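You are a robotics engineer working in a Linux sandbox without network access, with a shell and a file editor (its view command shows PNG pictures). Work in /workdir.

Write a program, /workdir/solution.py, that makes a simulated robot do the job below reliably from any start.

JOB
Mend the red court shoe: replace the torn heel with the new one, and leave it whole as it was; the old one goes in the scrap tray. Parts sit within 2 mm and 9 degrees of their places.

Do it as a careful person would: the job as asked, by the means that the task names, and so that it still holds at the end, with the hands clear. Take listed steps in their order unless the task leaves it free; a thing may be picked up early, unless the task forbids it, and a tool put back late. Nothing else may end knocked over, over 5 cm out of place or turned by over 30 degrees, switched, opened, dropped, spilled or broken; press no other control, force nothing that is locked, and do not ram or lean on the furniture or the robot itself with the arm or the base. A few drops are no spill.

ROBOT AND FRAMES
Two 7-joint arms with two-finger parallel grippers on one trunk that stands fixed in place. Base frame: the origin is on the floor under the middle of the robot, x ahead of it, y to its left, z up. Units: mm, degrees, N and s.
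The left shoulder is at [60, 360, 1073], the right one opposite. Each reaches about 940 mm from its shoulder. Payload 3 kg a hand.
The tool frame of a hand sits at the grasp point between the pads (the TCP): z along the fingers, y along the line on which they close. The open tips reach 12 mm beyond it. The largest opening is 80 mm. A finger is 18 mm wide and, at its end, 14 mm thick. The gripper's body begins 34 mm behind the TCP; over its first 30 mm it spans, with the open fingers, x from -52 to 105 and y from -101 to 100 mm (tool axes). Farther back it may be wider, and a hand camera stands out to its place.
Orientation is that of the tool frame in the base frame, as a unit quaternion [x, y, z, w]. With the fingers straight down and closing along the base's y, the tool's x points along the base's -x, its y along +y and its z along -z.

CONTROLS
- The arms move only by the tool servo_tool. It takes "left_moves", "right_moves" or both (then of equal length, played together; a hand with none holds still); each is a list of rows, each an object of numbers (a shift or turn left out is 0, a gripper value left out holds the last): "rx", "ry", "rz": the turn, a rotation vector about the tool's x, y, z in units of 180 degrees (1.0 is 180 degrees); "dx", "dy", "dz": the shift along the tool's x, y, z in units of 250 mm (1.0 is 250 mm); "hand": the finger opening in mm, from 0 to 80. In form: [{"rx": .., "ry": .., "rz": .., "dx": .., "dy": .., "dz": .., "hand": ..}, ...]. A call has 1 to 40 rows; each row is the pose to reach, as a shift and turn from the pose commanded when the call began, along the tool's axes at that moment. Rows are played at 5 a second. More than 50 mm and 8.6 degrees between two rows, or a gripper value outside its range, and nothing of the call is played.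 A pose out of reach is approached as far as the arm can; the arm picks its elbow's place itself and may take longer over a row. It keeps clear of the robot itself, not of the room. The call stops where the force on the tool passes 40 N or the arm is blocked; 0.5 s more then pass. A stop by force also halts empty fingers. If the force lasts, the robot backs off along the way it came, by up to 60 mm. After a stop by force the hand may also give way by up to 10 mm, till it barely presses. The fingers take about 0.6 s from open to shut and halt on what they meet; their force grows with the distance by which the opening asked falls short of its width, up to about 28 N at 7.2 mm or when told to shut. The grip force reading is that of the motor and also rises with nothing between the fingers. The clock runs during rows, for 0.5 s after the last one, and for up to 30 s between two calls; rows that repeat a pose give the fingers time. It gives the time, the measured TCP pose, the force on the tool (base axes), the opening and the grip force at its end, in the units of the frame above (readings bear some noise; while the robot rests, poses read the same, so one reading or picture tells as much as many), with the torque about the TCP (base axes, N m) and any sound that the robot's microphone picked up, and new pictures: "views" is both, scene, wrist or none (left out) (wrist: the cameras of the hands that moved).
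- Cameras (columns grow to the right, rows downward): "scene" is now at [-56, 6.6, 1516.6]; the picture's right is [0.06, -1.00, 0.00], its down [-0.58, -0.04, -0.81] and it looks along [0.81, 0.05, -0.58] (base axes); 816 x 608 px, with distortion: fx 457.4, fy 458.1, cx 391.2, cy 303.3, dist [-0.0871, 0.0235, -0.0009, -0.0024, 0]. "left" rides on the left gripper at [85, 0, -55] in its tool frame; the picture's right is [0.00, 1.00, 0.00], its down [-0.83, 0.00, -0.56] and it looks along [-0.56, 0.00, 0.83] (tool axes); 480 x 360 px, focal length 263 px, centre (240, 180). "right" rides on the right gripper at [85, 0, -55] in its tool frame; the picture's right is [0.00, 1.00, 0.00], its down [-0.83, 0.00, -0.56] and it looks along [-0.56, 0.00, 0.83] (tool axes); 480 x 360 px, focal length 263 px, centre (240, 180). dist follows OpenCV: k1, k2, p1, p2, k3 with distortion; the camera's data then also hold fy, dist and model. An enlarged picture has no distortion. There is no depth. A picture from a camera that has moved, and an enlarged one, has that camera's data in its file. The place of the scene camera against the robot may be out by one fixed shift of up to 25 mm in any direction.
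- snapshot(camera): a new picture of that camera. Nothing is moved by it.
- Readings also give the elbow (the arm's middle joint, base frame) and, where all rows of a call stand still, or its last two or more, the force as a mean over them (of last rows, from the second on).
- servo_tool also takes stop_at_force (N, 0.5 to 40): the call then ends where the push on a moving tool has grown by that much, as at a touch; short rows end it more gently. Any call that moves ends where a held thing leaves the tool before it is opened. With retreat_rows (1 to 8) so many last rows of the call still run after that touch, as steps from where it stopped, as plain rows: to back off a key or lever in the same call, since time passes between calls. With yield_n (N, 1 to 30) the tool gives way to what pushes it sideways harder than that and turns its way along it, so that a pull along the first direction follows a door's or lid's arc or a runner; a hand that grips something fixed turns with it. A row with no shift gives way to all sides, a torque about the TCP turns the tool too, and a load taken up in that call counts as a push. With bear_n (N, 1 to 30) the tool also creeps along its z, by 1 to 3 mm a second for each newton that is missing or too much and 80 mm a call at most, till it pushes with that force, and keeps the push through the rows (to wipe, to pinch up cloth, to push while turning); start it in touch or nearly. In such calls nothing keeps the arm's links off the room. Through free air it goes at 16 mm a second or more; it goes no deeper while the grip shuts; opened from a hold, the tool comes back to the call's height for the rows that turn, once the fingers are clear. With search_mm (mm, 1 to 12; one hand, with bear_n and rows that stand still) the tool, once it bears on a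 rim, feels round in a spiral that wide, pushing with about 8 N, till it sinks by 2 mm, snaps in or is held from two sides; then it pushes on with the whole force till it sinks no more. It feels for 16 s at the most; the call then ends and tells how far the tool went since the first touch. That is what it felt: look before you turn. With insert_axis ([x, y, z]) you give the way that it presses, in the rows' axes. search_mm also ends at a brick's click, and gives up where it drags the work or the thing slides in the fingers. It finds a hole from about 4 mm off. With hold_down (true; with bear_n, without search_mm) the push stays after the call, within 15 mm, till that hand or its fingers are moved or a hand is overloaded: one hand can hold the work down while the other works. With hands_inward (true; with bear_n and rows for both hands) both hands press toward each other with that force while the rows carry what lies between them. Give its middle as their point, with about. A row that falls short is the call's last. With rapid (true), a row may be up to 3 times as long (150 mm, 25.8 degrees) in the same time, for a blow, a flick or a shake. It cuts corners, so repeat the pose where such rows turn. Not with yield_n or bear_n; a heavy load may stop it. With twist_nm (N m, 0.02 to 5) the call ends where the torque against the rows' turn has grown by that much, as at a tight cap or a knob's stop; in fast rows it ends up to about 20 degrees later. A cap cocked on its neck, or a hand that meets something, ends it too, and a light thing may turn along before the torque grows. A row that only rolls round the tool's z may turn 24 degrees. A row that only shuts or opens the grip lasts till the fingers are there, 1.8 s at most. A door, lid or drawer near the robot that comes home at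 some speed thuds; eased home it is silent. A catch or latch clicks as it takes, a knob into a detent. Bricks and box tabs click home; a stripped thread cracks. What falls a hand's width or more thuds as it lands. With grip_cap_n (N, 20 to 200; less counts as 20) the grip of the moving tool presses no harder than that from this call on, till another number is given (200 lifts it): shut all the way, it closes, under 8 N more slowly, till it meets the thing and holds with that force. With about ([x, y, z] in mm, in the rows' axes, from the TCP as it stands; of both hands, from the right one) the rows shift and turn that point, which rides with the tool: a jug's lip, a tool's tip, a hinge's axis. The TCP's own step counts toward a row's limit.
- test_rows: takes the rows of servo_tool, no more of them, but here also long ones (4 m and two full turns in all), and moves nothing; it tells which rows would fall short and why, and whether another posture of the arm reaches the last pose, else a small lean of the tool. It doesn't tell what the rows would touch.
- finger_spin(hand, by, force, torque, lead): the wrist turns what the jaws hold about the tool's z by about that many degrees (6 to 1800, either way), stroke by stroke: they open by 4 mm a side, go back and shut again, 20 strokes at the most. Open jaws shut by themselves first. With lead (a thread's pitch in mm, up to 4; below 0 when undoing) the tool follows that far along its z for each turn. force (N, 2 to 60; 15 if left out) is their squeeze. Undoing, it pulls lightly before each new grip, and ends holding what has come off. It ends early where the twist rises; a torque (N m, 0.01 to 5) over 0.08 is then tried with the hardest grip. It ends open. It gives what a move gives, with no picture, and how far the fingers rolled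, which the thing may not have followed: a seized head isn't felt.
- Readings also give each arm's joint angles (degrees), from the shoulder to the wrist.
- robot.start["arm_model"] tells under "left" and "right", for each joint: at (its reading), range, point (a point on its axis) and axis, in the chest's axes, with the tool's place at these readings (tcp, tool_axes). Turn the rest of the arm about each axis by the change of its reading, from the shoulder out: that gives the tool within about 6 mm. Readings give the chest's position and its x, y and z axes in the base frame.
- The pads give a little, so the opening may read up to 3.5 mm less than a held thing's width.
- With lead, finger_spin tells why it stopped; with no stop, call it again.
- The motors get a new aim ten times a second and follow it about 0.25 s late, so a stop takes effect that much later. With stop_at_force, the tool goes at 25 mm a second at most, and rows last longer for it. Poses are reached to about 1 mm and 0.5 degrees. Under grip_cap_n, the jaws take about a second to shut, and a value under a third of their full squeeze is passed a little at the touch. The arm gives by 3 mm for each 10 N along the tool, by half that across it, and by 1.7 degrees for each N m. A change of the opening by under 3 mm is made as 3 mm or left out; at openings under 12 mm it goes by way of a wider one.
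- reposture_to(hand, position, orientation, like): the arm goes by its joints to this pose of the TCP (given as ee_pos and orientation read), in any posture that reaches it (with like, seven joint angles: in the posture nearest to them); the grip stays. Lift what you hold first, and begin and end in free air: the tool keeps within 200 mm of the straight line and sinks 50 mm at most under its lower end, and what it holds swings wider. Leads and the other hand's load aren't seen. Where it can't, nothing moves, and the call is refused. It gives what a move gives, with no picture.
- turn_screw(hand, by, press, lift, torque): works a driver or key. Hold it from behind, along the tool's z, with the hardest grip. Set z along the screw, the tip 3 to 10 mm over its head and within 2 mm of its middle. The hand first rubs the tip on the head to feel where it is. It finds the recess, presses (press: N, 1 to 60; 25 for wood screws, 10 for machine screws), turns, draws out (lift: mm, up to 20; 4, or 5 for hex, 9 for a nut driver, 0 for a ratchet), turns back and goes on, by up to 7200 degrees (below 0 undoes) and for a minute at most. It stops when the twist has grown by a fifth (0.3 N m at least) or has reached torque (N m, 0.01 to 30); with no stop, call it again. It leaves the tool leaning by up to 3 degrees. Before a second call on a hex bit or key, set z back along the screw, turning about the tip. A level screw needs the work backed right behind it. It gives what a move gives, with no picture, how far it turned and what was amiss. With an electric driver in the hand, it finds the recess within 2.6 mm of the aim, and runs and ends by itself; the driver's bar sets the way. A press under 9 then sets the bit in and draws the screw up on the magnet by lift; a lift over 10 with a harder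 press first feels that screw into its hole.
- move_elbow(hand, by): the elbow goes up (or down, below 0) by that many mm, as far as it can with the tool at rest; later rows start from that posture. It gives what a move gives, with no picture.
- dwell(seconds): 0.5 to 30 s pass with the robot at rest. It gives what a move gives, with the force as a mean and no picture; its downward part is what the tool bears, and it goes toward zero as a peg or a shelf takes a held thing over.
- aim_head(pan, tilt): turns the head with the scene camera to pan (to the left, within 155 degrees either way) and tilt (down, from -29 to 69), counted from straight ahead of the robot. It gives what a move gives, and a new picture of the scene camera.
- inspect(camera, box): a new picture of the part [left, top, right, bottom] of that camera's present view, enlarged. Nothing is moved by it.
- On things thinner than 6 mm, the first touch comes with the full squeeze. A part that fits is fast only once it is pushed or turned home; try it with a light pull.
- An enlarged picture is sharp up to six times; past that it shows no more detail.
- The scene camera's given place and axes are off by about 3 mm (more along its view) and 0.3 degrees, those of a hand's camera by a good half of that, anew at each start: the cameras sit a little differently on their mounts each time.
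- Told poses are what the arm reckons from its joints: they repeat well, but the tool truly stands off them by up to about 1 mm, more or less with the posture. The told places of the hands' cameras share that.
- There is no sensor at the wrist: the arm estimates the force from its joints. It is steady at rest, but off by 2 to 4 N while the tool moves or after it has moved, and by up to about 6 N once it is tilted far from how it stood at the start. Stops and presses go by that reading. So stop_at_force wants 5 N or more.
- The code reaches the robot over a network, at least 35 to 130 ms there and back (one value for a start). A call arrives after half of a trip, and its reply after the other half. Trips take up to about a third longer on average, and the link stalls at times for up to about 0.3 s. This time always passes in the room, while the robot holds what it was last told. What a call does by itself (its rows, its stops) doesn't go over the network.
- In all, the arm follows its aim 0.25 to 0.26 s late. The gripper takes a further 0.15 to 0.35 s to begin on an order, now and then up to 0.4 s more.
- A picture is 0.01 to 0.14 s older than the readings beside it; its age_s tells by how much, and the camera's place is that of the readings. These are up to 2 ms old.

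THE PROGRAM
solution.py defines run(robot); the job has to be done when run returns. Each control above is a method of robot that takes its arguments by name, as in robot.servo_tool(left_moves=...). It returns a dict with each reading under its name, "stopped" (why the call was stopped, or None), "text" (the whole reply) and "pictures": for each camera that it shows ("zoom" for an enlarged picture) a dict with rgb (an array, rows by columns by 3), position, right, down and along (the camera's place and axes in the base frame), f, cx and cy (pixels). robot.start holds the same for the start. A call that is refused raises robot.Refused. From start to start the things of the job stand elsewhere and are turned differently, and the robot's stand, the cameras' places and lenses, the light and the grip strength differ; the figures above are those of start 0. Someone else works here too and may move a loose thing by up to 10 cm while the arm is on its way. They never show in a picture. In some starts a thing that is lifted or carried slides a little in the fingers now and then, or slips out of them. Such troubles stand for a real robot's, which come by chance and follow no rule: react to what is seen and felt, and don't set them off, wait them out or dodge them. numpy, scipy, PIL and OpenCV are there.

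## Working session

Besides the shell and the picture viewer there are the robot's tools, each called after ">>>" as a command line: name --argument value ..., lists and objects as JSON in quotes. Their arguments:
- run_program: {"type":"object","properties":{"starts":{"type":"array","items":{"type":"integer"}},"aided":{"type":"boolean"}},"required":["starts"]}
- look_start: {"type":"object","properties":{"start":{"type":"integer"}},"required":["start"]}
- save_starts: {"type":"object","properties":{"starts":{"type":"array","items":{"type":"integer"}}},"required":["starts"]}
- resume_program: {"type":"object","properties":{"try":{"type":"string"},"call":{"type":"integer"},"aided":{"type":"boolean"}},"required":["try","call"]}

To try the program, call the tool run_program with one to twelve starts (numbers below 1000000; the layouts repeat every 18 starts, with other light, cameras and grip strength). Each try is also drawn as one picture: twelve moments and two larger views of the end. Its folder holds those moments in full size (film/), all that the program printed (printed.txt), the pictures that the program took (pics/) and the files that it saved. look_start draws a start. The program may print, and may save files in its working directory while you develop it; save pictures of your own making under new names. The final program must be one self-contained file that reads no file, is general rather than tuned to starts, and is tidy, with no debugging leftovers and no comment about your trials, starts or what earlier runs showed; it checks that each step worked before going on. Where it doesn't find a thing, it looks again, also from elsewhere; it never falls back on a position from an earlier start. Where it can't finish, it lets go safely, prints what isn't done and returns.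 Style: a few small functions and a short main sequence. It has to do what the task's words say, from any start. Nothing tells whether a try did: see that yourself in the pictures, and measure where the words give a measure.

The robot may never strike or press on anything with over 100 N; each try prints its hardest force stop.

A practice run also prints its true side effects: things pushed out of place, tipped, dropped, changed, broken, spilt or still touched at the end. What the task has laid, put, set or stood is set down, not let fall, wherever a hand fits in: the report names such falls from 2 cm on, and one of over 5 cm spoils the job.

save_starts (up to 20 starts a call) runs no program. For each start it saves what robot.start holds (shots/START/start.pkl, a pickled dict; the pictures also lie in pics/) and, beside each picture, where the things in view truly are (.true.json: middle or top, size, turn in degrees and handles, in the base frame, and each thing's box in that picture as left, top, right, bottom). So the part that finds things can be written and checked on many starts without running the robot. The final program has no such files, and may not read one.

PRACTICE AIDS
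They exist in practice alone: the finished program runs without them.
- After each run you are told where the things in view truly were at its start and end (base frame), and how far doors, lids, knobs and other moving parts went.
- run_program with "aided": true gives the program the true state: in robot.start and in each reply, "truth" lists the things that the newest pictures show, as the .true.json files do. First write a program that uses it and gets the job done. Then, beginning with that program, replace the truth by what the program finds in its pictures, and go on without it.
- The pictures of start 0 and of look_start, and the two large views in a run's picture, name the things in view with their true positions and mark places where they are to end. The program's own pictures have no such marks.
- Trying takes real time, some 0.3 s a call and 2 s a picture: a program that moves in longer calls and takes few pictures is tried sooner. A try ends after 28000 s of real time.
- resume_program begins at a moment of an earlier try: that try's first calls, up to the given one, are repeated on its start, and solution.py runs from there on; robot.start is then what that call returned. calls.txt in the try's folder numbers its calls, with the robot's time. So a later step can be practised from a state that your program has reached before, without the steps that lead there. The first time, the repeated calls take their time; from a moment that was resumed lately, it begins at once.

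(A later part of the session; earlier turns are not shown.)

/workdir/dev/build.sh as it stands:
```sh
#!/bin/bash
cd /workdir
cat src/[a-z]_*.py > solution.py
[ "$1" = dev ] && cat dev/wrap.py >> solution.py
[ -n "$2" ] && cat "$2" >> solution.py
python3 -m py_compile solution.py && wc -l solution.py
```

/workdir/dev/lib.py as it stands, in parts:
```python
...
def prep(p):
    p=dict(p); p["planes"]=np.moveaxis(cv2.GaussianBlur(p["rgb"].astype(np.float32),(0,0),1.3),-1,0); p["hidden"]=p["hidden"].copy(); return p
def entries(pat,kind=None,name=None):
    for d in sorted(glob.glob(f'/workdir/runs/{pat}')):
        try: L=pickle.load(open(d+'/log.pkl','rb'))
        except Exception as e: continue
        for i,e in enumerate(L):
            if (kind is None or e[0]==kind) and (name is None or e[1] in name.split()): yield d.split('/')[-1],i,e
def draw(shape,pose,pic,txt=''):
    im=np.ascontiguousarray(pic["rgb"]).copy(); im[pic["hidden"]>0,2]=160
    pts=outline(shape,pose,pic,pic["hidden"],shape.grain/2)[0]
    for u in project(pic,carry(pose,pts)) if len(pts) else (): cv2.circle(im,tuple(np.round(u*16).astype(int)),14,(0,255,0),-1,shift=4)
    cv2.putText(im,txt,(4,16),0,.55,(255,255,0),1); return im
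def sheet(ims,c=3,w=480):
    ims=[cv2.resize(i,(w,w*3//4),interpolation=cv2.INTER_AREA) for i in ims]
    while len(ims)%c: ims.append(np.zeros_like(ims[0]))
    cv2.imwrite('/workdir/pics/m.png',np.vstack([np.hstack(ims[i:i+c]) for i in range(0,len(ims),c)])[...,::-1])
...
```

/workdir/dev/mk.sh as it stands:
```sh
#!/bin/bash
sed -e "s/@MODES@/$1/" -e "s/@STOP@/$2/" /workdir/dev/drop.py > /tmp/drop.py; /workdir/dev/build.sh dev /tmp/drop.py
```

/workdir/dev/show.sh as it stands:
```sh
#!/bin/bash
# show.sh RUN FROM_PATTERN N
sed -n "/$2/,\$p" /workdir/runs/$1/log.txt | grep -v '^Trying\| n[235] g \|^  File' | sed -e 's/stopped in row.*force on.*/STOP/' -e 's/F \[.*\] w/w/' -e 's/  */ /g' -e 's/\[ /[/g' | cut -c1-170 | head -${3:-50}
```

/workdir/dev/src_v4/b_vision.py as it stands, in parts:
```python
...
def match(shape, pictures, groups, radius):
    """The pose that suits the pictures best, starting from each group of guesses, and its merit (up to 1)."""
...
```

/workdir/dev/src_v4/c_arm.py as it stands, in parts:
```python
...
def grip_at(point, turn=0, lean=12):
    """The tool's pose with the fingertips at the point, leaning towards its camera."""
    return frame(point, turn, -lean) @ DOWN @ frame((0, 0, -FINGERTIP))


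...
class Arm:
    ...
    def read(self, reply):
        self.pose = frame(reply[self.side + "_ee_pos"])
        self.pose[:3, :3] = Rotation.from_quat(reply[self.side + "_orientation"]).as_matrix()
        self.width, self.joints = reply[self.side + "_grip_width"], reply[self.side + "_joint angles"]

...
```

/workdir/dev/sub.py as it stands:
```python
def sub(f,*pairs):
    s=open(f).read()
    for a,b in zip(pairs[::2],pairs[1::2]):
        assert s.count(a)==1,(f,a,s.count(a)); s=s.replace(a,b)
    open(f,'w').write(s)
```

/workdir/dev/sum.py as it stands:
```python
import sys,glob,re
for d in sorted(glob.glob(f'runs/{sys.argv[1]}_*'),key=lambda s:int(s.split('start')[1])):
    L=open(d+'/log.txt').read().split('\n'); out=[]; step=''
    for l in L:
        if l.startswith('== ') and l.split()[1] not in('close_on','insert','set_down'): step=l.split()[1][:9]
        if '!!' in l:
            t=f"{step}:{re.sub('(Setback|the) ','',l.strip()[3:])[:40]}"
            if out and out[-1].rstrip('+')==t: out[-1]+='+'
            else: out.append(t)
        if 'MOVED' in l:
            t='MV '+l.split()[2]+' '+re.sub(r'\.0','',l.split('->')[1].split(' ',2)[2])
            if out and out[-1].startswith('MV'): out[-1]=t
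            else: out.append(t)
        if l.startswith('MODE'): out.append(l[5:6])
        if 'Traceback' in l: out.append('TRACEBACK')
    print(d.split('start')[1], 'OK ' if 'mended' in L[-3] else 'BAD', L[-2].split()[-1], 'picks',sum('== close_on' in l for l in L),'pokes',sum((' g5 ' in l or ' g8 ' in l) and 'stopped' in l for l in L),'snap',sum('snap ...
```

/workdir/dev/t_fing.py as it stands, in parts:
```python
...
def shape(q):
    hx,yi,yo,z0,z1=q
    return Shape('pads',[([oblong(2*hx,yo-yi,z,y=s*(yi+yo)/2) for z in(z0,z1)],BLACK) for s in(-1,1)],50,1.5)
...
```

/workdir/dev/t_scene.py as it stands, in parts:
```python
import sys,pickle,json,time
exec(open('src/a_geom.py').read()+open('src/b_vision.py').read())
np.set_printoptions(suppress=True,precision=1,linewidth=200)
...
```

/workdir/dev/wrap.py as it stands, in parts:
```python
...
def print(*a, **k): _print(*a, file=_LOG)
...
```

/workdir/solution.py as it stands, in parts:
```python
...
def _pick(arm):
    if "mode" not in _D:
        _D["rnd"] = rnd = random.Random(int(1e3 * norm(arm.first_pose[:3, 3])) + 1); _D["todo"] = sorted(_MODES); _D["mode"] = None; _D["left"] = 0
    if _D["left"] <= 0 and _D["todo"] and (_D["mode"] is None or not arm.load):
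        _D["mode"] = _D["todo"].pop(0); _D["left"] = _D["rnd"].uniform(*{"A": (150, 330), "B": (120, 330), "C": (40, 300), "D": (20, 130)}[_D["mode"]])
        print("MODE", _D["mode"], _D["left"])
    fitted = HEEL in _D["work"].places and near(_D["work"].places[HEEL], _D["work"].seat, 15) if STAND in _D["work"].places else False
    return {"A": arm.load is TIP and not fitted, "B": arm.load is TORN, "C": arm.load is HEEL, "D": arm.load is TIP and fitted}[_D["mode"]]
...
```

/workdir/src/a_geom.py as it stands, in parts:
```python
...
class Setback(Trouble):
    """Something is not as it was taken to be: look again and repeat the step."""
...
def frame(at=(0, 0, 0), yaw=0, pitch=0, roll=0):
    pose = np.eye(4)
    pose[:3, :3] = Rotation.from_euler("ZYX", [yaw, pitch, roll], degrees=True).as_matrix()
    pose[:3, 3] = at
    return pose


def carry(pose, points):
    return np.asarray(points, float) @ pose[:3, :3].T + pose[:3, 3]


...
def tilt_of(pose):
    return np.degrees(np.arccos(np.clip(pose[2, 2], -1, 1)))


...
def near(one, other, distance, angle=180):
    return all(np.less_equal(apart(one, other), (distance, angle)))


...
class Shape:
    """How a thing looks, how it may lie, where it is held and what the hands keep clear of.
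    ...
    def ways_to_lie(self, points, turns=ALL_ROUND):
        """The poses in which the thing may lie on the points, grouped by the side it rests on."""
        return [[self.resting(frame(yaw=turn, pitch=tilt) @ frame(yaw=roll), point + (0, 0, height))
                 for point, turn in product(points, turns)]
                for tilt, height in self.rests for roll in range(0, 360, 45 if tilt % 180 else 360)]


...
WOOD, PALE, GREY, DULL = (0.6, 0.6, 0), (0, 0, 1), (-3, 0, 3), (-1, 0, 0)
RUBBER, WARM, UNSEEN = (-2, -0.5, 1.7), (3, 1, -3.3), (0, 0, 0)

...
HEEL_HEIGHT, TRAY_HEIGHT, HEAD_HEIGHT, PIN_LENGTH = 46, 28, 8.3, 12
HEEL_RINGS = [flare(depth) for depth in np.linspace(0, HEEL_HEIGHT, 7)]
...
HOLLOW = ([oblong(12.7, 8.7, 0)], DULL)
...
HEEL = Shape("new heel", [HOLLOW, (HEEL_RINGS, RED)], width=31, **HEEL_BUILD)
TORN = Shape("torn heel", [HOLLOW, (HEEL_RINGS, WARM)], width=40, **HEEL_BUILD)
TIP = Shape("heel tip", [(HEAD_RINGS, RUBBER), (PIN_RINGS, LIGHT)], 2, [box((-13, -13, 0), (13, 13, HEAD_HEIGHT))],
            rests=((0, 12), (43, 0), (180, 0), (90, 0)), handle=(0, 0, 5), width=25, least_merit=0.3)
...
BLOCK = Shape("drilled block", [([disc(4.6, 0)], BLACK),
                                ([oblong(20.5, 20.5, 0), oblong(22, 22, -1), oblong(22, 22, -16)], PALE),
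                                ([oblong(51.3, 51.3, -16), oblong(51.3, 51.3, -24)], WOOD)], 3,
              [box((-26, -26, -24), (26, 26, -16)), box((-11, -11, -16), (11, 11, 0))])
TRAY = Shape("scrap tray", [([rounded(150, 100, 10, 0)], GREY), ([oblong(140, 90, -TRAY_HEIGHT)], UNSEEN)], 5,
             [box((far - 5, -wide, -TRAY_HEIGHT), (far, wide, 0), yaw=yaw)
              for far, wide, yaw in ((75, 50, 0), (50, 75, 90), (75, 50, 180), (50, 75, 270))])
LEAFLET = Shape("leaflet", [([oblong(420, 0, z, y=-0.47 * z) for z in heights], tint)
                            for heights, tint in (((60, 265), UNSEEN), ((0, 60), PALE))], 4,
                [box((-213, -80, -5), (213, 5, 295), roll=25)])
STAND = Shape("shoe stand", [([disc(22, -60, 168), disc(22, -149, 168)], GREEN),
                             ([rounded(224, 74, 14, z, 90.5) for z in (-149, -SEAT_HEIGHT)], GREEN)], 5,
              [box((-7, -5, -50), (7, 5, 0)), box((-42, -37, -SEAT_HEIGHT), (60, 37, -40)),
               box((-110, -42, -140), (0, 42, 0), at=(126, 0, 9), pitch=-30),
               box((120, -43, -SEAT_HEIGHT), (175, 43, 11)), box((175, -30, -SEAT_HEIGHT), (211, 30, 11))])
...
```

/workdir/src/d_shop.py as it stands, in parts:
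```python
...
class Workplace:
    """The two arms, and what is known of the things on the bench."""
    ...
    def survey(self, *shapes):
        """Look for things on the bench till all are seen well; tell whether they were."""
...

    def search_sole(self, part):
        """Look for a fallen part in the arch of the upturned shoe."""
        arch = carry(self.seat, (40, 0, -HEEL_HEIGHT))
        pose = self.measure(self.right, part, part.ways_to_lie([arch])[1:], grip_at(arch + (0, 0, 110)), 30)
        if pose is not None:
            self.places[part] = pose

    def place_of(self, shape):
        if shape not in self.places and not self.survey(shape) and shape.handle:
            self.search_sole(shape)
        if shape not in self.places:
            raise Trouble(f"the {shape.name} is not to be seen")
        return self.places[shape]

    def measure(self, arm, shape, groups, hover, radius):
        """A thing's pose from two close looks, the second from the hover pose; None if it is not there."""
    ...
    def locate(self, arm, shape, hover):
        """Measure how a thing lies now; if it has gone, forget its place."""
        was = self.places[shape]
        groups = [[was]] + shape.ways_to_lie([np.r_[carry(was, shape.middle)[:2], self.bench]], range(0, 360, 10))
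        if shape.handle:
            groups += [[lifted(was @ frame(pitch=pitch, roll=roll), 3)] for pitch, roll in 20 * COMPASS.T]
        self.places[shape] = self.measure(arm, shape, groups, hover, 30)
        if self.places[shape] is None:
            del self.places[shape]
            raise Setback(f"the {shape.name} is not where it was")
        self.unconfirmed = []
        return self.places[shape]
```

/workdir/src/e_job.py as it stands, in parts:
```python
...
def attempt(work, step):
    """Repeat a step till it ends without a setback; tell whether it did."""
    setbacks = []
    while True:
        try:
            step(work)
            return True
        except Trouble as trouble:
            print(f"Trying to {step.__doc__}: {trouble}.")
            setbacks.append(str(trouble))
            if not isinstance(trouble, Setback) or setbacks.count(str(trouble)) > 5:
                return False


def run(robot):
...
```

```bash
cd /workdir; python3 - <<'E'
exec(open('dev/sub.py').read())
sub('src/e_job.py', '''    while True:
        try:''', '''    while len(setbacks) < 24:
        try:''', '''                return False
''', '''                break
    return False
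''')
E
cat > dev/x8.py <<'E'

def _custom(robot):
    work = Workplace(robot)
    seat = frame((760.7, -126.6, 1007), 89.9); work.scene_error = np.array([-2.1, 5.9, 0])
    work.places = {STAND: seat, LEAFLET: frame((838.7, -66, 850), 87), BLOCK: frame((657.3, -108.5, 874.3), 12.2), TIP: frame((657.3, -108.5, 874.3), 15),
                   TRAY: frame((705, -239, 878), -173.7), HEEL: frame((765.8, 153, 896), -14.2)}
    work.handled = TORN
    print("The shoe is mended." if attempt(work, scrap_torn_heel) else "FAILED")
E
dev/build.sh dev dev/x8.py; sed -n 44,50p runs/047_start17/calls.txt
```

```text
1094 solution.py
44 92.6 s servo_tool
45 97.0 s servo_tool
46 99.4 s servo_tool
47 101.8 s servo_tool
48 103.5 s servo_tool
49 108.2 s servo_tool
50 109.3 s aim_head
```

>>> resume_program --try "047_start17" --call 48 --aided true

```text
start 17: the program ran to its end; ended at 485 s after 178 calls; force stops 0; side effects: none; picture: runs/048_start17/film.png
truly, at the start (base frame, mm): new heel middle [767.0, 153.0, 873.0], turned -15.0 degrees; small heel tip middle [761.0, -127.0, 1006.0], turned 90.0 degrees; torn heel middle [761.0, -126.0, 984.0], turned 90.0 degrees; scrap tray top [710.0, -236.0, 854.0], turned -84.0 degrees; red court shoe middle [762.0, -35.0, 945.0], turned 90.0 degrees; scrap tray middle [710.0, -236.0, 864.0], turned -84.0 degrees
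truly, at the end (base frame, mm): new heel middle [767.0, 153.0, 873.0], turned -15.0 degrees; small heel tip middle [656.0, -108.0, 872.0], turned 15.0 degrees; torn heel middle [766.0, -93.0, 989.0], turned 148.0 degrees; scrap tray top [710.0, -236.0, 854.0], turned -84.0 degrees; scrap tray middle [710.0, -236.0, 864.0], turned -84.0 degrees; drilled block middle [657.0, -108.0, 862.0], turned -78.0 degrees; red court shoe middle [762.0, -35.0, 945.0], turned 91.0 degrees; leaflet middle [930.0, -67.0, 983.0], turned -92.0 degrees; top stock chest drawer middle [755.0, 50.0, 723.0], slid to 0.0 (shut 0.0, open 343.0)
truly, parts that move: top stock chest drawer slides from 0 (shut) to 343 (open) mm: 0 at the start, 0 to 0 on the way, 0 at the end; second stock chest drawer slides from 0 (shut) to 343 (open) mm: 0 at the start, 0 to 0 on the way, 0 at the end
```

```bash
cd /workdir; dev/show.sh 048_start17 '== scrap' 200 | grep -v r100 | head -40
```

```text
== scrap_torn_heel #0 t0
 match torn heel r30 merit 0.13 0s [764.1 -104.6 983.3] ypr [-179.1 -74.4 -150.8] mid [783. -93. 989.4] truth@23 [766. -93. 989.] y148 t88 [9, 10]
 match torn heel r30 merit 0.26 1s [654.1 -108.6 894.2] ypr [-167.7 0. -0. ] mid [653.4 -108.8 871.2] truth@27 [766. -93. 989.] y148 t88 [11, 12]
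 !! Setback the torn heel lies otherwise than it seemed
== scrap_torn_heel #27 t163
 match torn heel r30 merit 0.18 1s [683.3 -77.9 872.4] ypr [-116.4 75.6 -150.9] mid [664.6 -90.5 876.7] truth@31 [766. -93. 989.] y148 t88 [13, 14]
 !! Setback the torn heel is not where it was
== scrap_torn_heel #31 t175
 match torn heel r30 merit 0.15 1s [751.5 -96. 1002.2] ypr [-28.3 55.9 127.1] mid [770.7 -85.5 1009.4] truth@54 [766. -93. 989.] y148 t88 [23, 24]
 match torn heel r30 merit 0.05 1s [679.3 -308.9 877. ] ypr [153.1 69.5 -129.5] mid [674.8 -286.7 881.5] truth@58 [766. -93. 989.] y148 t88 [25, 26]
 !! Setback the torn heel is not where it was
== scrap_torn_heel #58 t230
 match torn heel r30 merit 0.15 1s [767.7 -104.5 979.6] ypr [165.9 -80.2 -139.4] mid [787.9 -94.1 983.3] truth@81 [766. -93. 989.] y148 t88 [35, 36]
 match torn heel r30 merit 0.32 1s [653.5 -106.1 892.9] ypr [-77. -0. 0.] mid [653.6 -106.8 869.9] truth@85 [766. -93. 989.] y148 t88 [37, 38]
 !! Setback the torn heel lies otherwise than it seemed
== scrap_torn_heel #85 t290
 match torn heel r30 merit 0.19 1s [675.8 -79.5 866.8] ypr [-54.7 -6.3 -103.3] mid [657.6 -92.5 872.2] truth@89 [766. -93. 989.] y148 t88 [39, 40]
 !! Setback the torn heel is not where it was
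== scrap_torn_heel #89 t300
 match torn heel r30 merit 0.11 0s [758.9 -97.5 991.8] ypr [-43.2 28.5 115.3] mid [777.1 -86. 1000.1] truth@112 [766. -93. 989.] y148 t88 [49, 50]
 match torn heel r30 merit 0.06 1s [629. -318.7 877. ] ypr [-111. 28.7 125.9] mid [643.8 -332. 888.4] truth@116 [766. -93. 989.] y148 t88 [51, 52]
 !! Setback the torn heel is not where it was
== scrap_torn_heel #116 t357
 match torn heel r30 merit 0.12 0s [755. -96.3 997.3] ypr [-39.6 35.9 118.1] mid [773.3 -85.1 1005.6] truth@139 [766. -93. 989.] y148 t88 [61, 62]
 match torn heel r30 merit 0.32 1s [651.2 -109.6 895.7] ypr [10.5 -0. -0. ] mid [652. -109.4 872.7] truth@143 [766. -93. 989.] y148 t88 [63, 64]
 !! Setback the torn heel lies otherwise than it seemed
== scrap_torn_heel #143 t417
 match torn heel r30 merit 0.11 1s [653.7 -103.8 895.2] ypr [20.6 -8.8 -7.8] mid [658.7 -105.2 872.8] truth@148 [766. -93. 989.] y148 t88 [65, 66]
 !! Setback the torn heel is not where it was
== scrap_torn_heel #148 t430
 match torn heel r30 merit 0.12 0s [756.4 -96.5 993.3] ypr [-47.7 27.4 113.9] mid [775.3 -86. 1001.2] truth@171 [766. -93. 989.] y148 t88 [75, 76]
 match torn heel r30 merit 0.05 1s [667.4 -314.4 857.4] ypr [-90.7 -56.1 -176.7] mid [666.3 -295.8 870.8] truth@175 [766. -93. 989.] y148 t88 [77, 78]
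 !! Setback the torn heel is not where it was
FAILED
calls 175 time 485.3
```

```bash
cd /workdir; python3 -c "
import cv2,glob,numpy as np
fs=['runs/048_start17/fit%02d.jpg'%i for i in (9,10,11)]
ims=[cv2.resize(cv2.imread(f),(480,360)) for f in fs]
cv2.imwrite('pics/m.png',np.hstack(ims))"
```

```text
(no output)
```

View /workdir/pics/m.png

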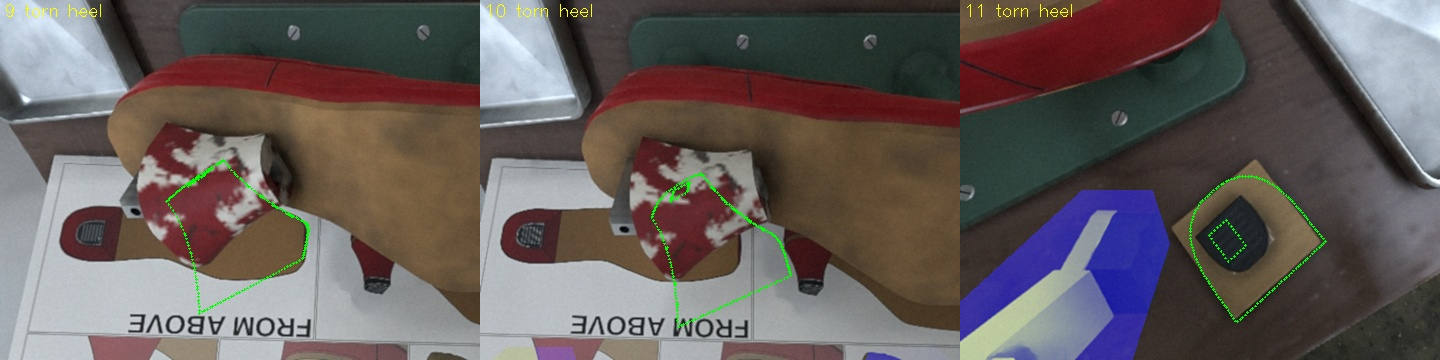

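```bash
cd /workdir; cat > dev/t_sole.py <<'E'
exec(open('dev/lib.py').read())
E=[e for _,_,e in entries('048_start17','match','TORN') if len(e[2])==2 and e[3][0][0][2,3]>940][:3]
ims=[]
for tint in (1,-3,2),(0.5,-2,1.5),(0,-2,2),(1,-2,1):
  for rests in (((108,0),),((95,0),)):
    S=Shape("t",[HOLLOW,(HEEL_RINGS,tint)],3,rests=rests)
    out=[]
    for e in E:
        pics=[prep(p) for p in e[2]]
        p,m=match(S,pics,S.ways_to_lie([np.array([760.7,-86.6,961])]),30)
        out.append(f"{m:.2f} {carry(p,S.middle)} t{tilt_of(p):.0f}")
    ims.append(draw(S,p,pics[1],str(tint)))
    print(tint,rests[0][0],out)
sheet(ims[:4],4,360)
E
python3 dev/t_sole.py
```

```text
(1, -3, 2) 108 ['0.26 [ 786.  -110.2  979.7] t107', '0.25 [ 786.3 -110.   979.2] t107', '0.25 [ 786.6 -110.5  978.6] t108']
(1, -3, 2) 95 ['0.46 [766.8 -90.5 989.8] t89', '0.46 [766.7 -90.4 990.2] t88', '0.46 [766.6 -90.3 990.1] t88']
(0.5, -2, 1.5) 108 ['0.24 [766.9 -90.6 989.8] t100', '0.22 [ 786.1 -109.9  979.8] t107', '0.22 [ 786.5 -110.5  978.7] t108']
(0.5, -2, 1.5) 95 ['0.45 [766.9 -90.6 989.7] t88', '0.45 [766.7 -90.4 990.2] t88', '0.44 [766.6 -90.3 990.1] t88']
(0, -2, 2) 108 ['0.24 [767.1 -90.4 989.3] t100', '0.21 [766.3 -90.5 991. ] t101', '0.22 [766.8 -90.2 990. ] t100']
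(0, -2, 2) 95 ['0.45 [767.  -90.5 989.8] t88', '0.46 [766.6 -90.3 990.5] t87', '0.45 [766.7 -90.3 990.2] t87']
(1, -2, 1) 108 ['0.21 [ 785.7 -109.5  986.4] t101', '0.20 [ 783.8 -108.6  989.3] t98', '0.20 [ 784.2 -108.8  988.8] t98']
(1, -2, 1) 95 ['0.22 [ 781.5 -106.2  988.2] t85', '0.22 [ 781.2 -105.8  988.6] t85', '0.22 [ 781.2 -105.9  988.7] t85']
```

View /workdir/pics/m.png

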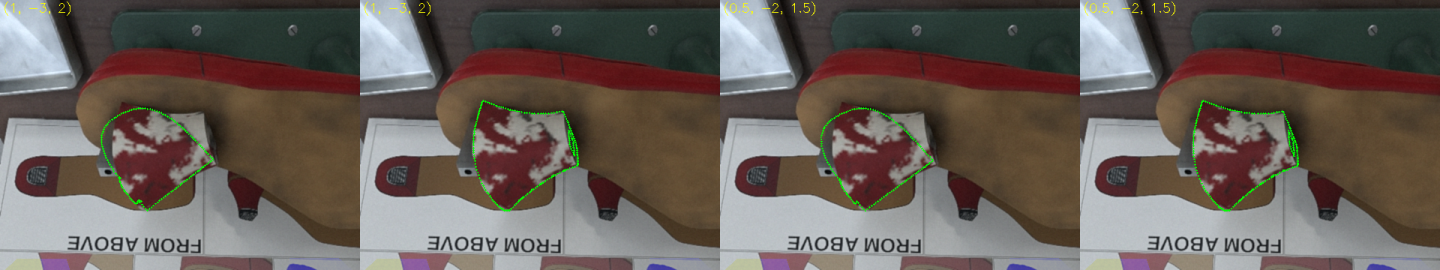

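```bash
cd /workdir; python3 - <<'E'
exec(open('dev/sub.py').read())
sub('src/a_geom.py', "RUBBER, WARM, UNSEEN = (-2, -0.5, 1.7), (3, 1, -3.3), (0, 0, 0)", "RUBBER, WARM, ROSY, UNSEEN = (-2, -0.5, 1.7), (3, 1, -3.3), (1, -3, 2), (0, 0, 0)",
'''TIP = Shape("heel tip", ''', '''TOPPLED = Shape("heel lying on the sole", [HOLLOW, (HEEL_RINGS, ROSY)], 3, rests=((93, 0),), least_merit=0.3)
TIP = Shape("heel tip", ''')
sub('src/d_shop.py', '''    def search_sole(self, part):
        """Look for a fallen part in the arch of the upturned shoe."""
        arch = carry(self.seat, (40, 0, -HEEL_HEIGHT))
        pose = self.measure(self.right, part, part.ways_to_lie([arch])[1:], grip_at(arch + (0, 0, 110)), 30)
        if pose is not None:
            self.places[part] = pose
''', '''    def search_sole(self, heel):
        """Look for a fallen heel in the arch of the upturned shoe."""
        arch = carry(self.seat, (40, 0, -HEEL_HEIGHT))
        pose = self.measure(self.right, TOPPLED, TOPPLED.ways_to_lie([arch]), grip_at(arch + (0, 0, 110)), 30)
        if pose is not None:
            self.places[heel] = pose
''', "not self.survey(shape) and shape.handle:", "not self.survey(shape) and shape in (HEEL, TORN):",
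'''        self.places[shape] = self.measure(arm, shape, groups, hover, 30)
        if self.places[shape] is None:
            del self.places[shape]
            raise Setback(f"the {shape.name} is not where it was")
        self.unconfirmed = []
        return self.places[shape]
''', '''        toppled = shape in (HEEL, TORN) and tilt_of(was) > 45 and near(was, self.seat, 100)
        pose = self.measure(arm, TOPPLED if toppled else shape, groups, hover, 30)
        if pose is None or shape is TORN and near(pose, self.places[BLOCK], 25):
            del self.places[shape]
            raise Setback(f"the {shape.name} is not where it was")
        self.places[shape], self.unconfirmed = pose, []
        return pose
''')
E
dev/build.sh dev dev/x8.py
```

```text
1096 solution.py
```

>>> resume_program --try "047_start17" --call 48 --aided true

```text
start 17: the program ran to its end; ended at 191 s after 46 calls; force stops 0; side effects: none; picture: runs/049_start17/film.png
truly, at the start (base frame, mm): new heel middle [767.0, 153.0, 873.0], turned -15.0 degrees; small heel tip middle [761.0, -127.0, 1006.0], turned 90.0 degrees; torn heel middle [761.0, -126.0, 984.0], turned 90.0 degrees; scrap tray top [710.0, -236.0, 854.0], turned -84.0 degrees; red court shoe middle [762.0, -35.0, 945.0], turned 90.0 degrees; scrap tray middle [710.0, -236.0, 864.0], turned -84.0 degrees
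truly, at the end (base frame, mm): new heel middle [767.0, 153.0, 873.0], turned -15.0 degrees; small heel tip middle [656.0, -108.0, 872.0], turned 15.0 degrees; torn heel middle [720.0, -237.0, 873.0], turned -98.0 degrees; scrap tray top [710.0, -236.0, 854.0], turned -84.0 degrees; scrap tray middle [710.0, -236.0, 864.0], turned -84.0 degrees; drilled block middle [657.0, -108.0, 862.0], turned -78.0 degrees; red court shoe middle [762.0, -35.0, 945.0], turned 91.0 degrees; leaflet middle [930.0, -67.0, 983.0], turned -92.0 degrees; top stock chest drawer middle [755.0, 50.0, 723.0], slid to 0.0 (shut 0.0, open 343.0)
truly, parts that move: top stock chest drawer slides from 0 (shut) to 343 (open) mm: 0 at the start, 0 to 0 on the way, 0 at the end
```

```bash
cd /workdir; dev/show.sh 049_start17 '== scrap' 200 | grep -v r100 | head -30
```

```text
== scrap_torn_heel #0 t0
 match heel lying on the sole r30 merit 0.48 1s [758.2 -69.3 991.8] ypr [132.5 87.6 20.6] mid [766.7 -90.6 990.1] [9, 10]
 match heel lying on the sole r30 merit 0.49 1s [754.3 -71.2 992.3] ypr [140.5 87.2 28.4] mid [762.9 -92.5 990.6] [11, 12]
== close_on #27 t162 right turn 179 lean 100 world 112 12
 #29 t168 r n19 g6 [771.1 -113.3 1003.3] w 79.8 
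 #31 t173 HELD torn heel [-17.9 -8.9 18. 85. 2. ] hand z 1069
 #32 t176 HELD torn heel [-18.3 -8.9 17.9 85. 8.8] hand z 1003
 #34 t178 HELD torn heel [-18.2 -8.8 17.7 85. 6.9] hand z 982
 match scrap tray r30 merit 0.63 0s [707. -236.4 878.7] ypr [-174.6 -0. -0. ] mid [707. -236.4 864.7] truth@35 [710. -236. 864.] y-84 t0 [13, 14]
== set_down #35 t178 [701. -214.2 886.6] ypr [140.4 86.9 35.2]
 #37 t184 r n24 g6 [713.8 -258.4 898.3] w 47.8 STOP
 #37 t184 HELD torn heel [-18.5 -9. 17.7 85. 5.2] hand z 898
 MOVED torn heel @37 [717.0, -235.0, 885.0] y110.0 -> @38 [720.0, -237.0, 873.0] y-98.0 t109
 match torn heel r30 merit 0.26 1s [716.4 -211. 864.6] ypr [177.4 -1.8 108.6] mid [714.9 -232.8 872. ] truth@43 [720. -237. 873.] y-98 t109 [15, 16]
The shoe is mended.
calls 43 time 190.5
```

```bash
cd /workdir; dev/mk.sh B scrap_torn_heel; sed -i 's/"B": (120, 330)/"B": (55, 300)/' solution.py
```

```text
1116 solution.py
```

>>> run_program --starts '[18,20,21,22,24,26,27,29]' --aided true

```text
start 18: the program ran to its end; ended at 125 s after 60 calls; force stops 0; side effects: none; picture: runs/050_start18/film.png
truly, at the start (base frame, mm): new heel middle [657.0, 95.0, 873.0], turned -39.0 degrees; small heel tip middle [761.0, -127.0, 1006.0], turned 90.0 degrees; torn heel middle [761.0, -126.0, 984.0], turned 90.0 degrees; scrap tray top [700.0, -228.0, 854.0], turned -93.0 degrees; scrap tray middle [700.0, -228.0, 864.0], turned -93.0 degrees; red court shoe middle [762.0, -35.0, 945.0], turned 90.0 degrees; drilled block middle [663.0, -54.0, 862.0], turned -57.0 degrees
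truly, at the end (base frame, mm): new heel middle [657.0, 95.0, 873.0], turned -39.0 degrees; small heel tip middle [662.0, -54.0, 872.0], turned 15.0 degrees; torn heel middle [699.0, -225.0, 877.0], turned 90.0 degrees; scrap tray top [700.0, -228.0, 854.0], turned -93.0 degrees; scrap tray middle [700.0, -228.0, 864.0], turned -93.0 degrees; red court shoe middle [762.0, -35.0, 945.0], turned 90.0 degrees; drilled block middle [662.0, -54.0, 862.0], turned -57.0 degrees; leaflet middle [940.0, -48.0, 983.0], turned -91.0 degrees; top stock chest drawer middle [755.0, 50.0, 723.0], slid to 0.0 (shut 0.0, open 343.0)
truly, parts that move: top stock chest drawer slides from 0 (shut) to 343 (open) mm: 0 at the start, 0 to 0 on the way, 0 at the end; second stock chest drawer slides from 0 (shut) to 343 (open) mm: 0 at the start, 0 to 0 on the way, 0 at the end

start 20: the program ran to its end; ended at 390 s after 181 calls; force stops 0; side effects: re worn on the floor; re worn was dropped, not set down; picture: runs/050_start20/film.png
truly, at the start (base frame, mm): new heel middle [614.0, 83.0, 873.0], turned 123.0 degrees; small heel tip middle [711.0, -77.0, 1006.0], turned 90.0 degrees; torn heel middle [711.0, -76.0, 984.0], turned 90.0 degrees; scrap tray top [665.0, -190.0, 854.0], turned -91.0 degrees; red court shoe middle [712.0, 15.0, 945.0], turned 90.0 degrees; scrap tray middle [665.0, -190.0, 864.0], turned -91.0 degrees; drilled block middle [620.0, -58.0, 862.0], turned -76.0 degrees; leaflet middle [880.0, 47.0, 983.0], turned -88.0 degrees
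truly, at the end (base frame, mm): new heel middle [614.0, 83.0, 873.0], turned 123.0 degrees; small heel tip middle [619.0, -58.0, 872.0], turned 15.0 degrees; torn heel middle [-397.0, -1491.0, 23.0], turned 13.0 degrees; scrap tray top [665.0, -190.0, 854.0], turned -91.0 degrees; red court shoe middle [712.0, 15.0, 945.0], turned 90.0 degrees; leaflet middle [880.0, 47.0, 983.0], turned -88.0 degrees; drilled block middle [619.0, -58.0, 862.0], turned -76.0 degrees; scrap tray middle [665.0, -190.0, 864.0], turned -91.0 degrees; top stock chest drawer middle [705.0, 100.0, 723.0], slid to 0.0 (shut 0.0, open 343.0)
truly, parts that move: top stock chest drawer slides from 0 (shut) to 343 (open) mm: 0 at the start, 0 to 0 on the way, 0 at the end; second stock chest drawer slides from 0 (shut) to 343 (open) mm: 0 at the start, 0 to 0 on the way, 0 at the end

start 21: the program ran to its end; ended at 169 s after 84 calls; force stops 0; side effects: re worn was dropped, not set down; picture: runs/050_start21/film.png
truly, at the start (base frame, mm): new heel middle [606.0, 148.0, 873.0], turned -50.0 degrees; small heel tip middle [711.0, -27.0, 1006.0], turned 90.0 degrees; torn heel middle [711.0, -26.0, 984.0], turned 90.0 degrees; scrap tray top [679.0, -135.0, 854.0], turned -89.0 degrees; red court shoe middle [712.0, 65.0, 945.0], turned 90.0 degrees; drilled block middle [607.0, 59.0, 862.0], turned -66.0 degrees; scrap tray middle [679.0, -135.0, 864.0], turned -89.0 degrees; leaflet middle [873.0, 107.0, 983.0], turned -90.0 degrees
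truly, at the end (base frame, mm): new heel middle [606.0, 148.0, 873.0], turned -50.0 degrees; small heel tip middle [604.0, 59.0, 872.0], turned 15.0 degrees; torn heel middle [682.0, -135.0, 873.0], turned -171.0 degrees; scrap tray top [677.0, -136.0, 854.0], turned -89.0 degrees; scrap tray middle [677.0, -136.0, 864.0], turned -89.0 degrees; red court shoe middle [712.0, 65.0, 945.0], turned 90.0 degrees; drilled block middle [605.0, 59.0, 862.0], turned -66.0 degrees; leaflet middle [873.0, 107.0, 983.0], turned -90.0 degrees; top stock chest drawer middle [705.0, 150.0, 723.0], slid to 0.0 (shut 0.0, open 343.0)
truly, parts that move: top stock chest drawer slides from 0 (shut) to 343 (open) mm: 0 at the start, 0 to 0 on the way, 0 at the end; second stock chest drawer slides from 0 (shut) to 343 (open) mm: 0 at the start, 0 to 0 on the way, 0 at the end

start 22: the program ran to its end; ended at 147 s after 73 calls; force stops 0; side effects: re worn was dropped, not set down; picture: runs/050_start22/film.png
truly, at the start (base frame, mm): new heel middle [676.0, 137.0, 873.0], turned -27.0 degrees; small heel tip middle [711.0, -176.0, 1006.0], turned 90.0 degrees; torn heel middle [711.0, -176.0, 984.0], turned 90.0 degrees; scrap tray top [702.0, -279.0, 854.0], turned -86.0 degrees; red court shoe middle [712.0, -85.0, 945.0], turned 90.0 degrees; drilled block middle [606.0, -144.0, 862.0], turned -67.0 degrees
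truly, at the end (base frame, mm): new heel middle [676.0, 137.0, 873.0], turned -27.0 degrees; small heel tip middle [606.0, -144.0, 872.0], turned 15.0 degrees; torn heel middle [700.0, -283.0, 873.0], turned -177.0 degrees; scrap tray top [703.0, -280.0, 854.0], turned -86.0 degrees; scrap tray middle [703.0, -280.0, 864.0], turned -86.0 degrees; drilled block middle [606.0, -144.0, 862.0], turned -67.0 degrees; red court shoe middle [712.0, -85.0, 945.0], turned 90.0 degrees; leaflet middle [899.0, -102.0, 983.0], turned -90.0 degrees; top stock chest drawer middle [705.0, 0.0, 723.0], slid to 0.0 (shut 0.0, open 343.0)
truly, parts that move: top stock chest drawer slides from 0 (shut) to 343 (open) mm: 0 at the start, 0 to 0 on the way, 0 at the end; second stock chest drawer slides from 0 (shut) to 343 (open) mm: 0 at the start, 0 to 0 on the way, 0 at the end

start 24: the program ran to its end; ended at 260 s after 122 calls; force stops 0; side effects: re worn was dropped, not set down; picture: runs/050_start24/film.png
truly, at the start (base frame, mm): new heel middle [725.0, 230.0, 873.0], turned 80.0 degrees; small heel tip middle [761.0, -77.0, 1006.0], turned 90.0 degrees; torn heel middle [761.0, -76.0, 984.0], turned 90.0 degrees; scrap tray top [713.0, -185.0, 854.0], turned -81.0 degrees; scrap tray middle [713.0, -185.0, 864.0], turned -81.0 degrees; red court shoe middle [762.0, 15.0, 945.0], turned 90.0 degrees; drilled block middle [666.0, 1.0, 862.0], turned -111.0 degrees
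truly, at the end (base frame, mm): new heel middle [725.0, 230.0, 873.0], turned 80.0 degrees; small heel tip middle [665.0, 1.0, 872.0], turned -1.0 degrees; torn heel middle [753.0, -169.0, 877.0], turned -9.0 degrees; scrap tray top [713.0, -185.0, 854.0], turned -81.0 degrees; scrap tray middle [713.0, -185.0, 864.0], turned -81.0 degrees; red court shoe middle [762.0, 15.0, 945.0], turned 90.0 degrees; drilled block middle [666.0, 1.0, 862.0], turned -111.0 degrees; leaflet middle [934.0, -5.0, 983.0], turned -94.0 degrees; top stock chest drawer middle [755.0, 100.0, 723.0], slid to 0.0 (shut 0.0, open 343.0)
truly, parts that move: top stock chest drawer slides from 0 (shut) to 343 (open) mm: 0 at the start, 0 to 0 on the way, 0 at the end; second stock chest drawer slides from 0 (shut) to 343 (open) mm: 0 at the start, 0 to 0 on the way, 0 at the end

start 26: the program ran to its end; ended at 120 s after 60 calls; force stops 0; side effects: none; picture: runs/050_start26/film.png
truly, at the start (base frame, mm): new heel middle [608.0, 148.0, 873.0], turned 38.0 degrees; small heel tip middle [711.0, -77.0, 1006.0], turned 90.0 degrees; torn heel middle [711.0, -76.0, 984.0], turned 90.0 degrees; scrap tray top [655.0, -185.0, 854.0], turned -95.0 degrees; red court shoe middle [712.0, 15.0, 945.0], turned 90.0 degrees; scrap tray middle [655.0, -185.0, 864.0], turned -95.0 degrees
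truly, at the end (base frame, mm): new heel middle [608.0, 148.0, 873.0], turned 38.0 degrees; small heel tip middle [617.0, 20.0, 872.0], turned 0.0 degrees; torn heel middle [656.0, -185.0, 877.0], turned 91.0 degrees; scrap tray top [655.0, -185.0, 854.0], turned -95.0 degrees; scrap tray middle [655.0, -185.0, 864.0], turned -95.0 degrees; red court shoe middle [712.0, 15.0, 945.0], turned 90.0 degrees; drilled block middle [617.0, 20.0, 862.0], turned -116.0 degrees; leaflet middle [879.0, -12.0, 983.0], turned -93.0 degrees; top stock chest drawer middle [705.0, 100.0, 723.0], slid to 0.0 (shut 0.0, open 343.0)
truly, parts that move: top stock chest drawer slides from 0 (shut) to 343 (open) mm: 0 at the start, 0 to 0 on the way, 0 at the end; second stock chest drawer slides from 0 (shut) to 343 (open) mm: 0 at the start, 0 to 0 on the way, 0 at the end

start 27: the program ran to its end; ended at 226 s after 112 calls; force stops 0; side effects: re worn was dropped, not set down; picture: runs/050_start27/film.png
truly, at the start (base frame, mm): new heel middle [683.0, 289.0, 873.0], turned 65.0 degrees; small heel tip middle [711.0, -27.0, 1006.0], turned 90.0 degrees; torn heel middle [711.0, -26.0, 984.0], turned 90.0 degrees; scrap tray top [637.0, -130.0, 854.0], turned -91.0 degrees; red court shoe middle [712.0, 65.0, 945.0], turned 90.0 degrees; drilled block middle [602.0, 101.0, 862.0], turned -69.0 degrees
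truly, at the end (base frame, mm): new heel middle [683.0, 289.0, 873.0], turned 65.0 degrees; small heel tip middle [602.0, 101.0, 872.0], turned 15.0 degrees; torn heel middle [626.0, -99.0, 873.0], turned -35.0 degrees; scrap tray top [627.0, -109.0, 854.0], turned -92.0 degrees; scrap tray middle [627.0, -109.0, 864.0], turned -92.0 degrees; red court shoe middle [712.0, 65.0, 945.0], turned 90.0 degrees; drilled block middle [602.0, 101.0, 862.0], turned -69.0 degrees; top stock chest drawer middle [705.0, 150.0, 723.0], slid to 0.0 (shut 0.0, open 343.0); leaflet middle [887.0, 147.0, 983.0], turned -93.0 degrees
truly, parts that move: top stock chest drawer slides from 0 (shut) to 343 (open) mm: 0 at the start, 0 to 0 on the way, 0 at the end; second stock chest drawer slides from 0 (shut) to 343 (open) mm: 0 at the start, 0 to 0 on the way, 0 at the end

start 29: the program ran to its end; ended at 220 s after 98 calls; force stops 0; side effects: re worn was dropped, not set down; picture: runs/050_start29/film.png
truly, at the start (base frame, mm): new heel middle [719.0, 189.0, 873.0], turned 87.0 degrees; small heel tip middle [761.0, -77.0, 1006.0], turned 90.0 degrees; torn heel middle [761.0, -76.0, 984.0], turned 90.0 degrees; scrap tray top [722.0, -192.0, 854.0], turned -96.0 degrees; red court shoe middle [762.0, 15.0, 945.0], turned 90.0 degrees
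truly, at the end (base frame, mm): new heel middle [719.0, 189.0, 873.0], turned 87.0 degrees; small heel tip middle [666.0, 3.0, 872.0], turned 0.0 degrees; torn heel middle [707.0, -175.0, 873.0], turned 134.0 degrees; scrap tray top [724.0, -180.0, 854.0], turned -93.0 degrees; scrap tray middle [724.0, -180.0, 864.0], turned -93.0 degrees; red court shoe middle [762.0, 15.0, 945.0], turned 90.0 degrees; drilled block middle [667.0, 3.0, 862.0], turned -88.0 degrees; leaflet middle [940.0, 31.0, 983.0], turned -90.0 degrees; top stock chest drawer middle [755.0, 100.0, 723.0], slid to 0.0 (shut 0.0, open 343.0)
truly, parts that move: top stock chest drawer slides from 0 (shut) to 343 (open) mm: 0 at the start, 0 to 0 on the way, 0 at the end; second stock chest drawer slides from 0 (shut) to 343 (open) mm: 0 at the start, 0 to 0 on the way, 0 at the end
```

```bash
cd /workdir; python3 dev/sum.py 050 520 | sed 's/scrap_tor:torn heel//g'; grep -h DROP runs/050*/log.txt | cut -c1-40
```

```text
18 OK  125.2 picks 3 pokes 1 snap 0 | B ;  slipped out of right hand
20 BAD 389.2 picks 3 pokes 1 snap 0 | B ;  slipped out of right hand ; scrap_tor:fingers did not get hold of torn heel ;  is not where it was+++ ; scrap_tor:Trouble torn heel is not to be seen
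21 OK  168.5 picks 4 pokes 1 snap 0 | B ;  slipped out of right hand ; scrap_tor:fingers did not get hold of torn heel ;  lies otherwise than it seemed++
22 OK  147.4 picks 4 pokes 1 snap 0 | B ;  slipped out of right hand ; scrap_tor:fingers did not get hold of torn heel
24 BAD 259.8 picks 3 pokes 1 snap 0 | B ;  slipped out of right hand ; scrap_tor:fingers did not get hold of torn heel ;  lies otherwise than it seemed+ ;  is not where it was+ ;  lies otherwise than it seemed+ ;  is not where it was ;  lies otherwise than it seemed+
26 OK  120.0 picks 3 pokes 1 snap 0 | B ;  slipped out of right hand
27 BAD 225.7 picks 5 pokes 1 snap 0 | B ;  slipped out of right hand ; scrap_tor:fingers did not get hold of torn heel ; MV tray [638, -129, 864] y-91 t0 ; scrap_tor:fingers did not get hold of torn heel ;  is not where it was ;  lies otherwise than it seemed+++ ; MV tray [627, -109, 864] y-92 t0 ; scrap_tor:fingers did not get hold of torn heel ;  is not where it was ;  lies otherwise than it seemed+
29 BAD 219.9 picks 4 pokes 1 snap 0 | B ;  slipped out of right hand ; scrap_tor:fingers did not get hold of torn heel ; MV tray [725, -178, 864] y-92 t0 ; scrap_tor:fingers did not get hold of torn heel ;  lies otherwise than it seemed+ ;  is not where it was ;  lies otherwise than it seemed+++
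   DROP at [ 762.8 -130.8 1068. ] ypr [ 
   DROP at [ 645.8 -154.8 1053.1] ypr [ 
   DROP at [ 647.3 -285.5 1022. ] ypr [ 
   DROP at [ 658.8 -190.9 1021.9] ypr [ 
   DROP at [ 711.8  -77.2 1066.6] ypr [ 
   DROP at [ 583.7 -140.3 1021.2] ypr [ 
   DROP at [ 661.3 -176.2 1050.6] ypr [ 
```

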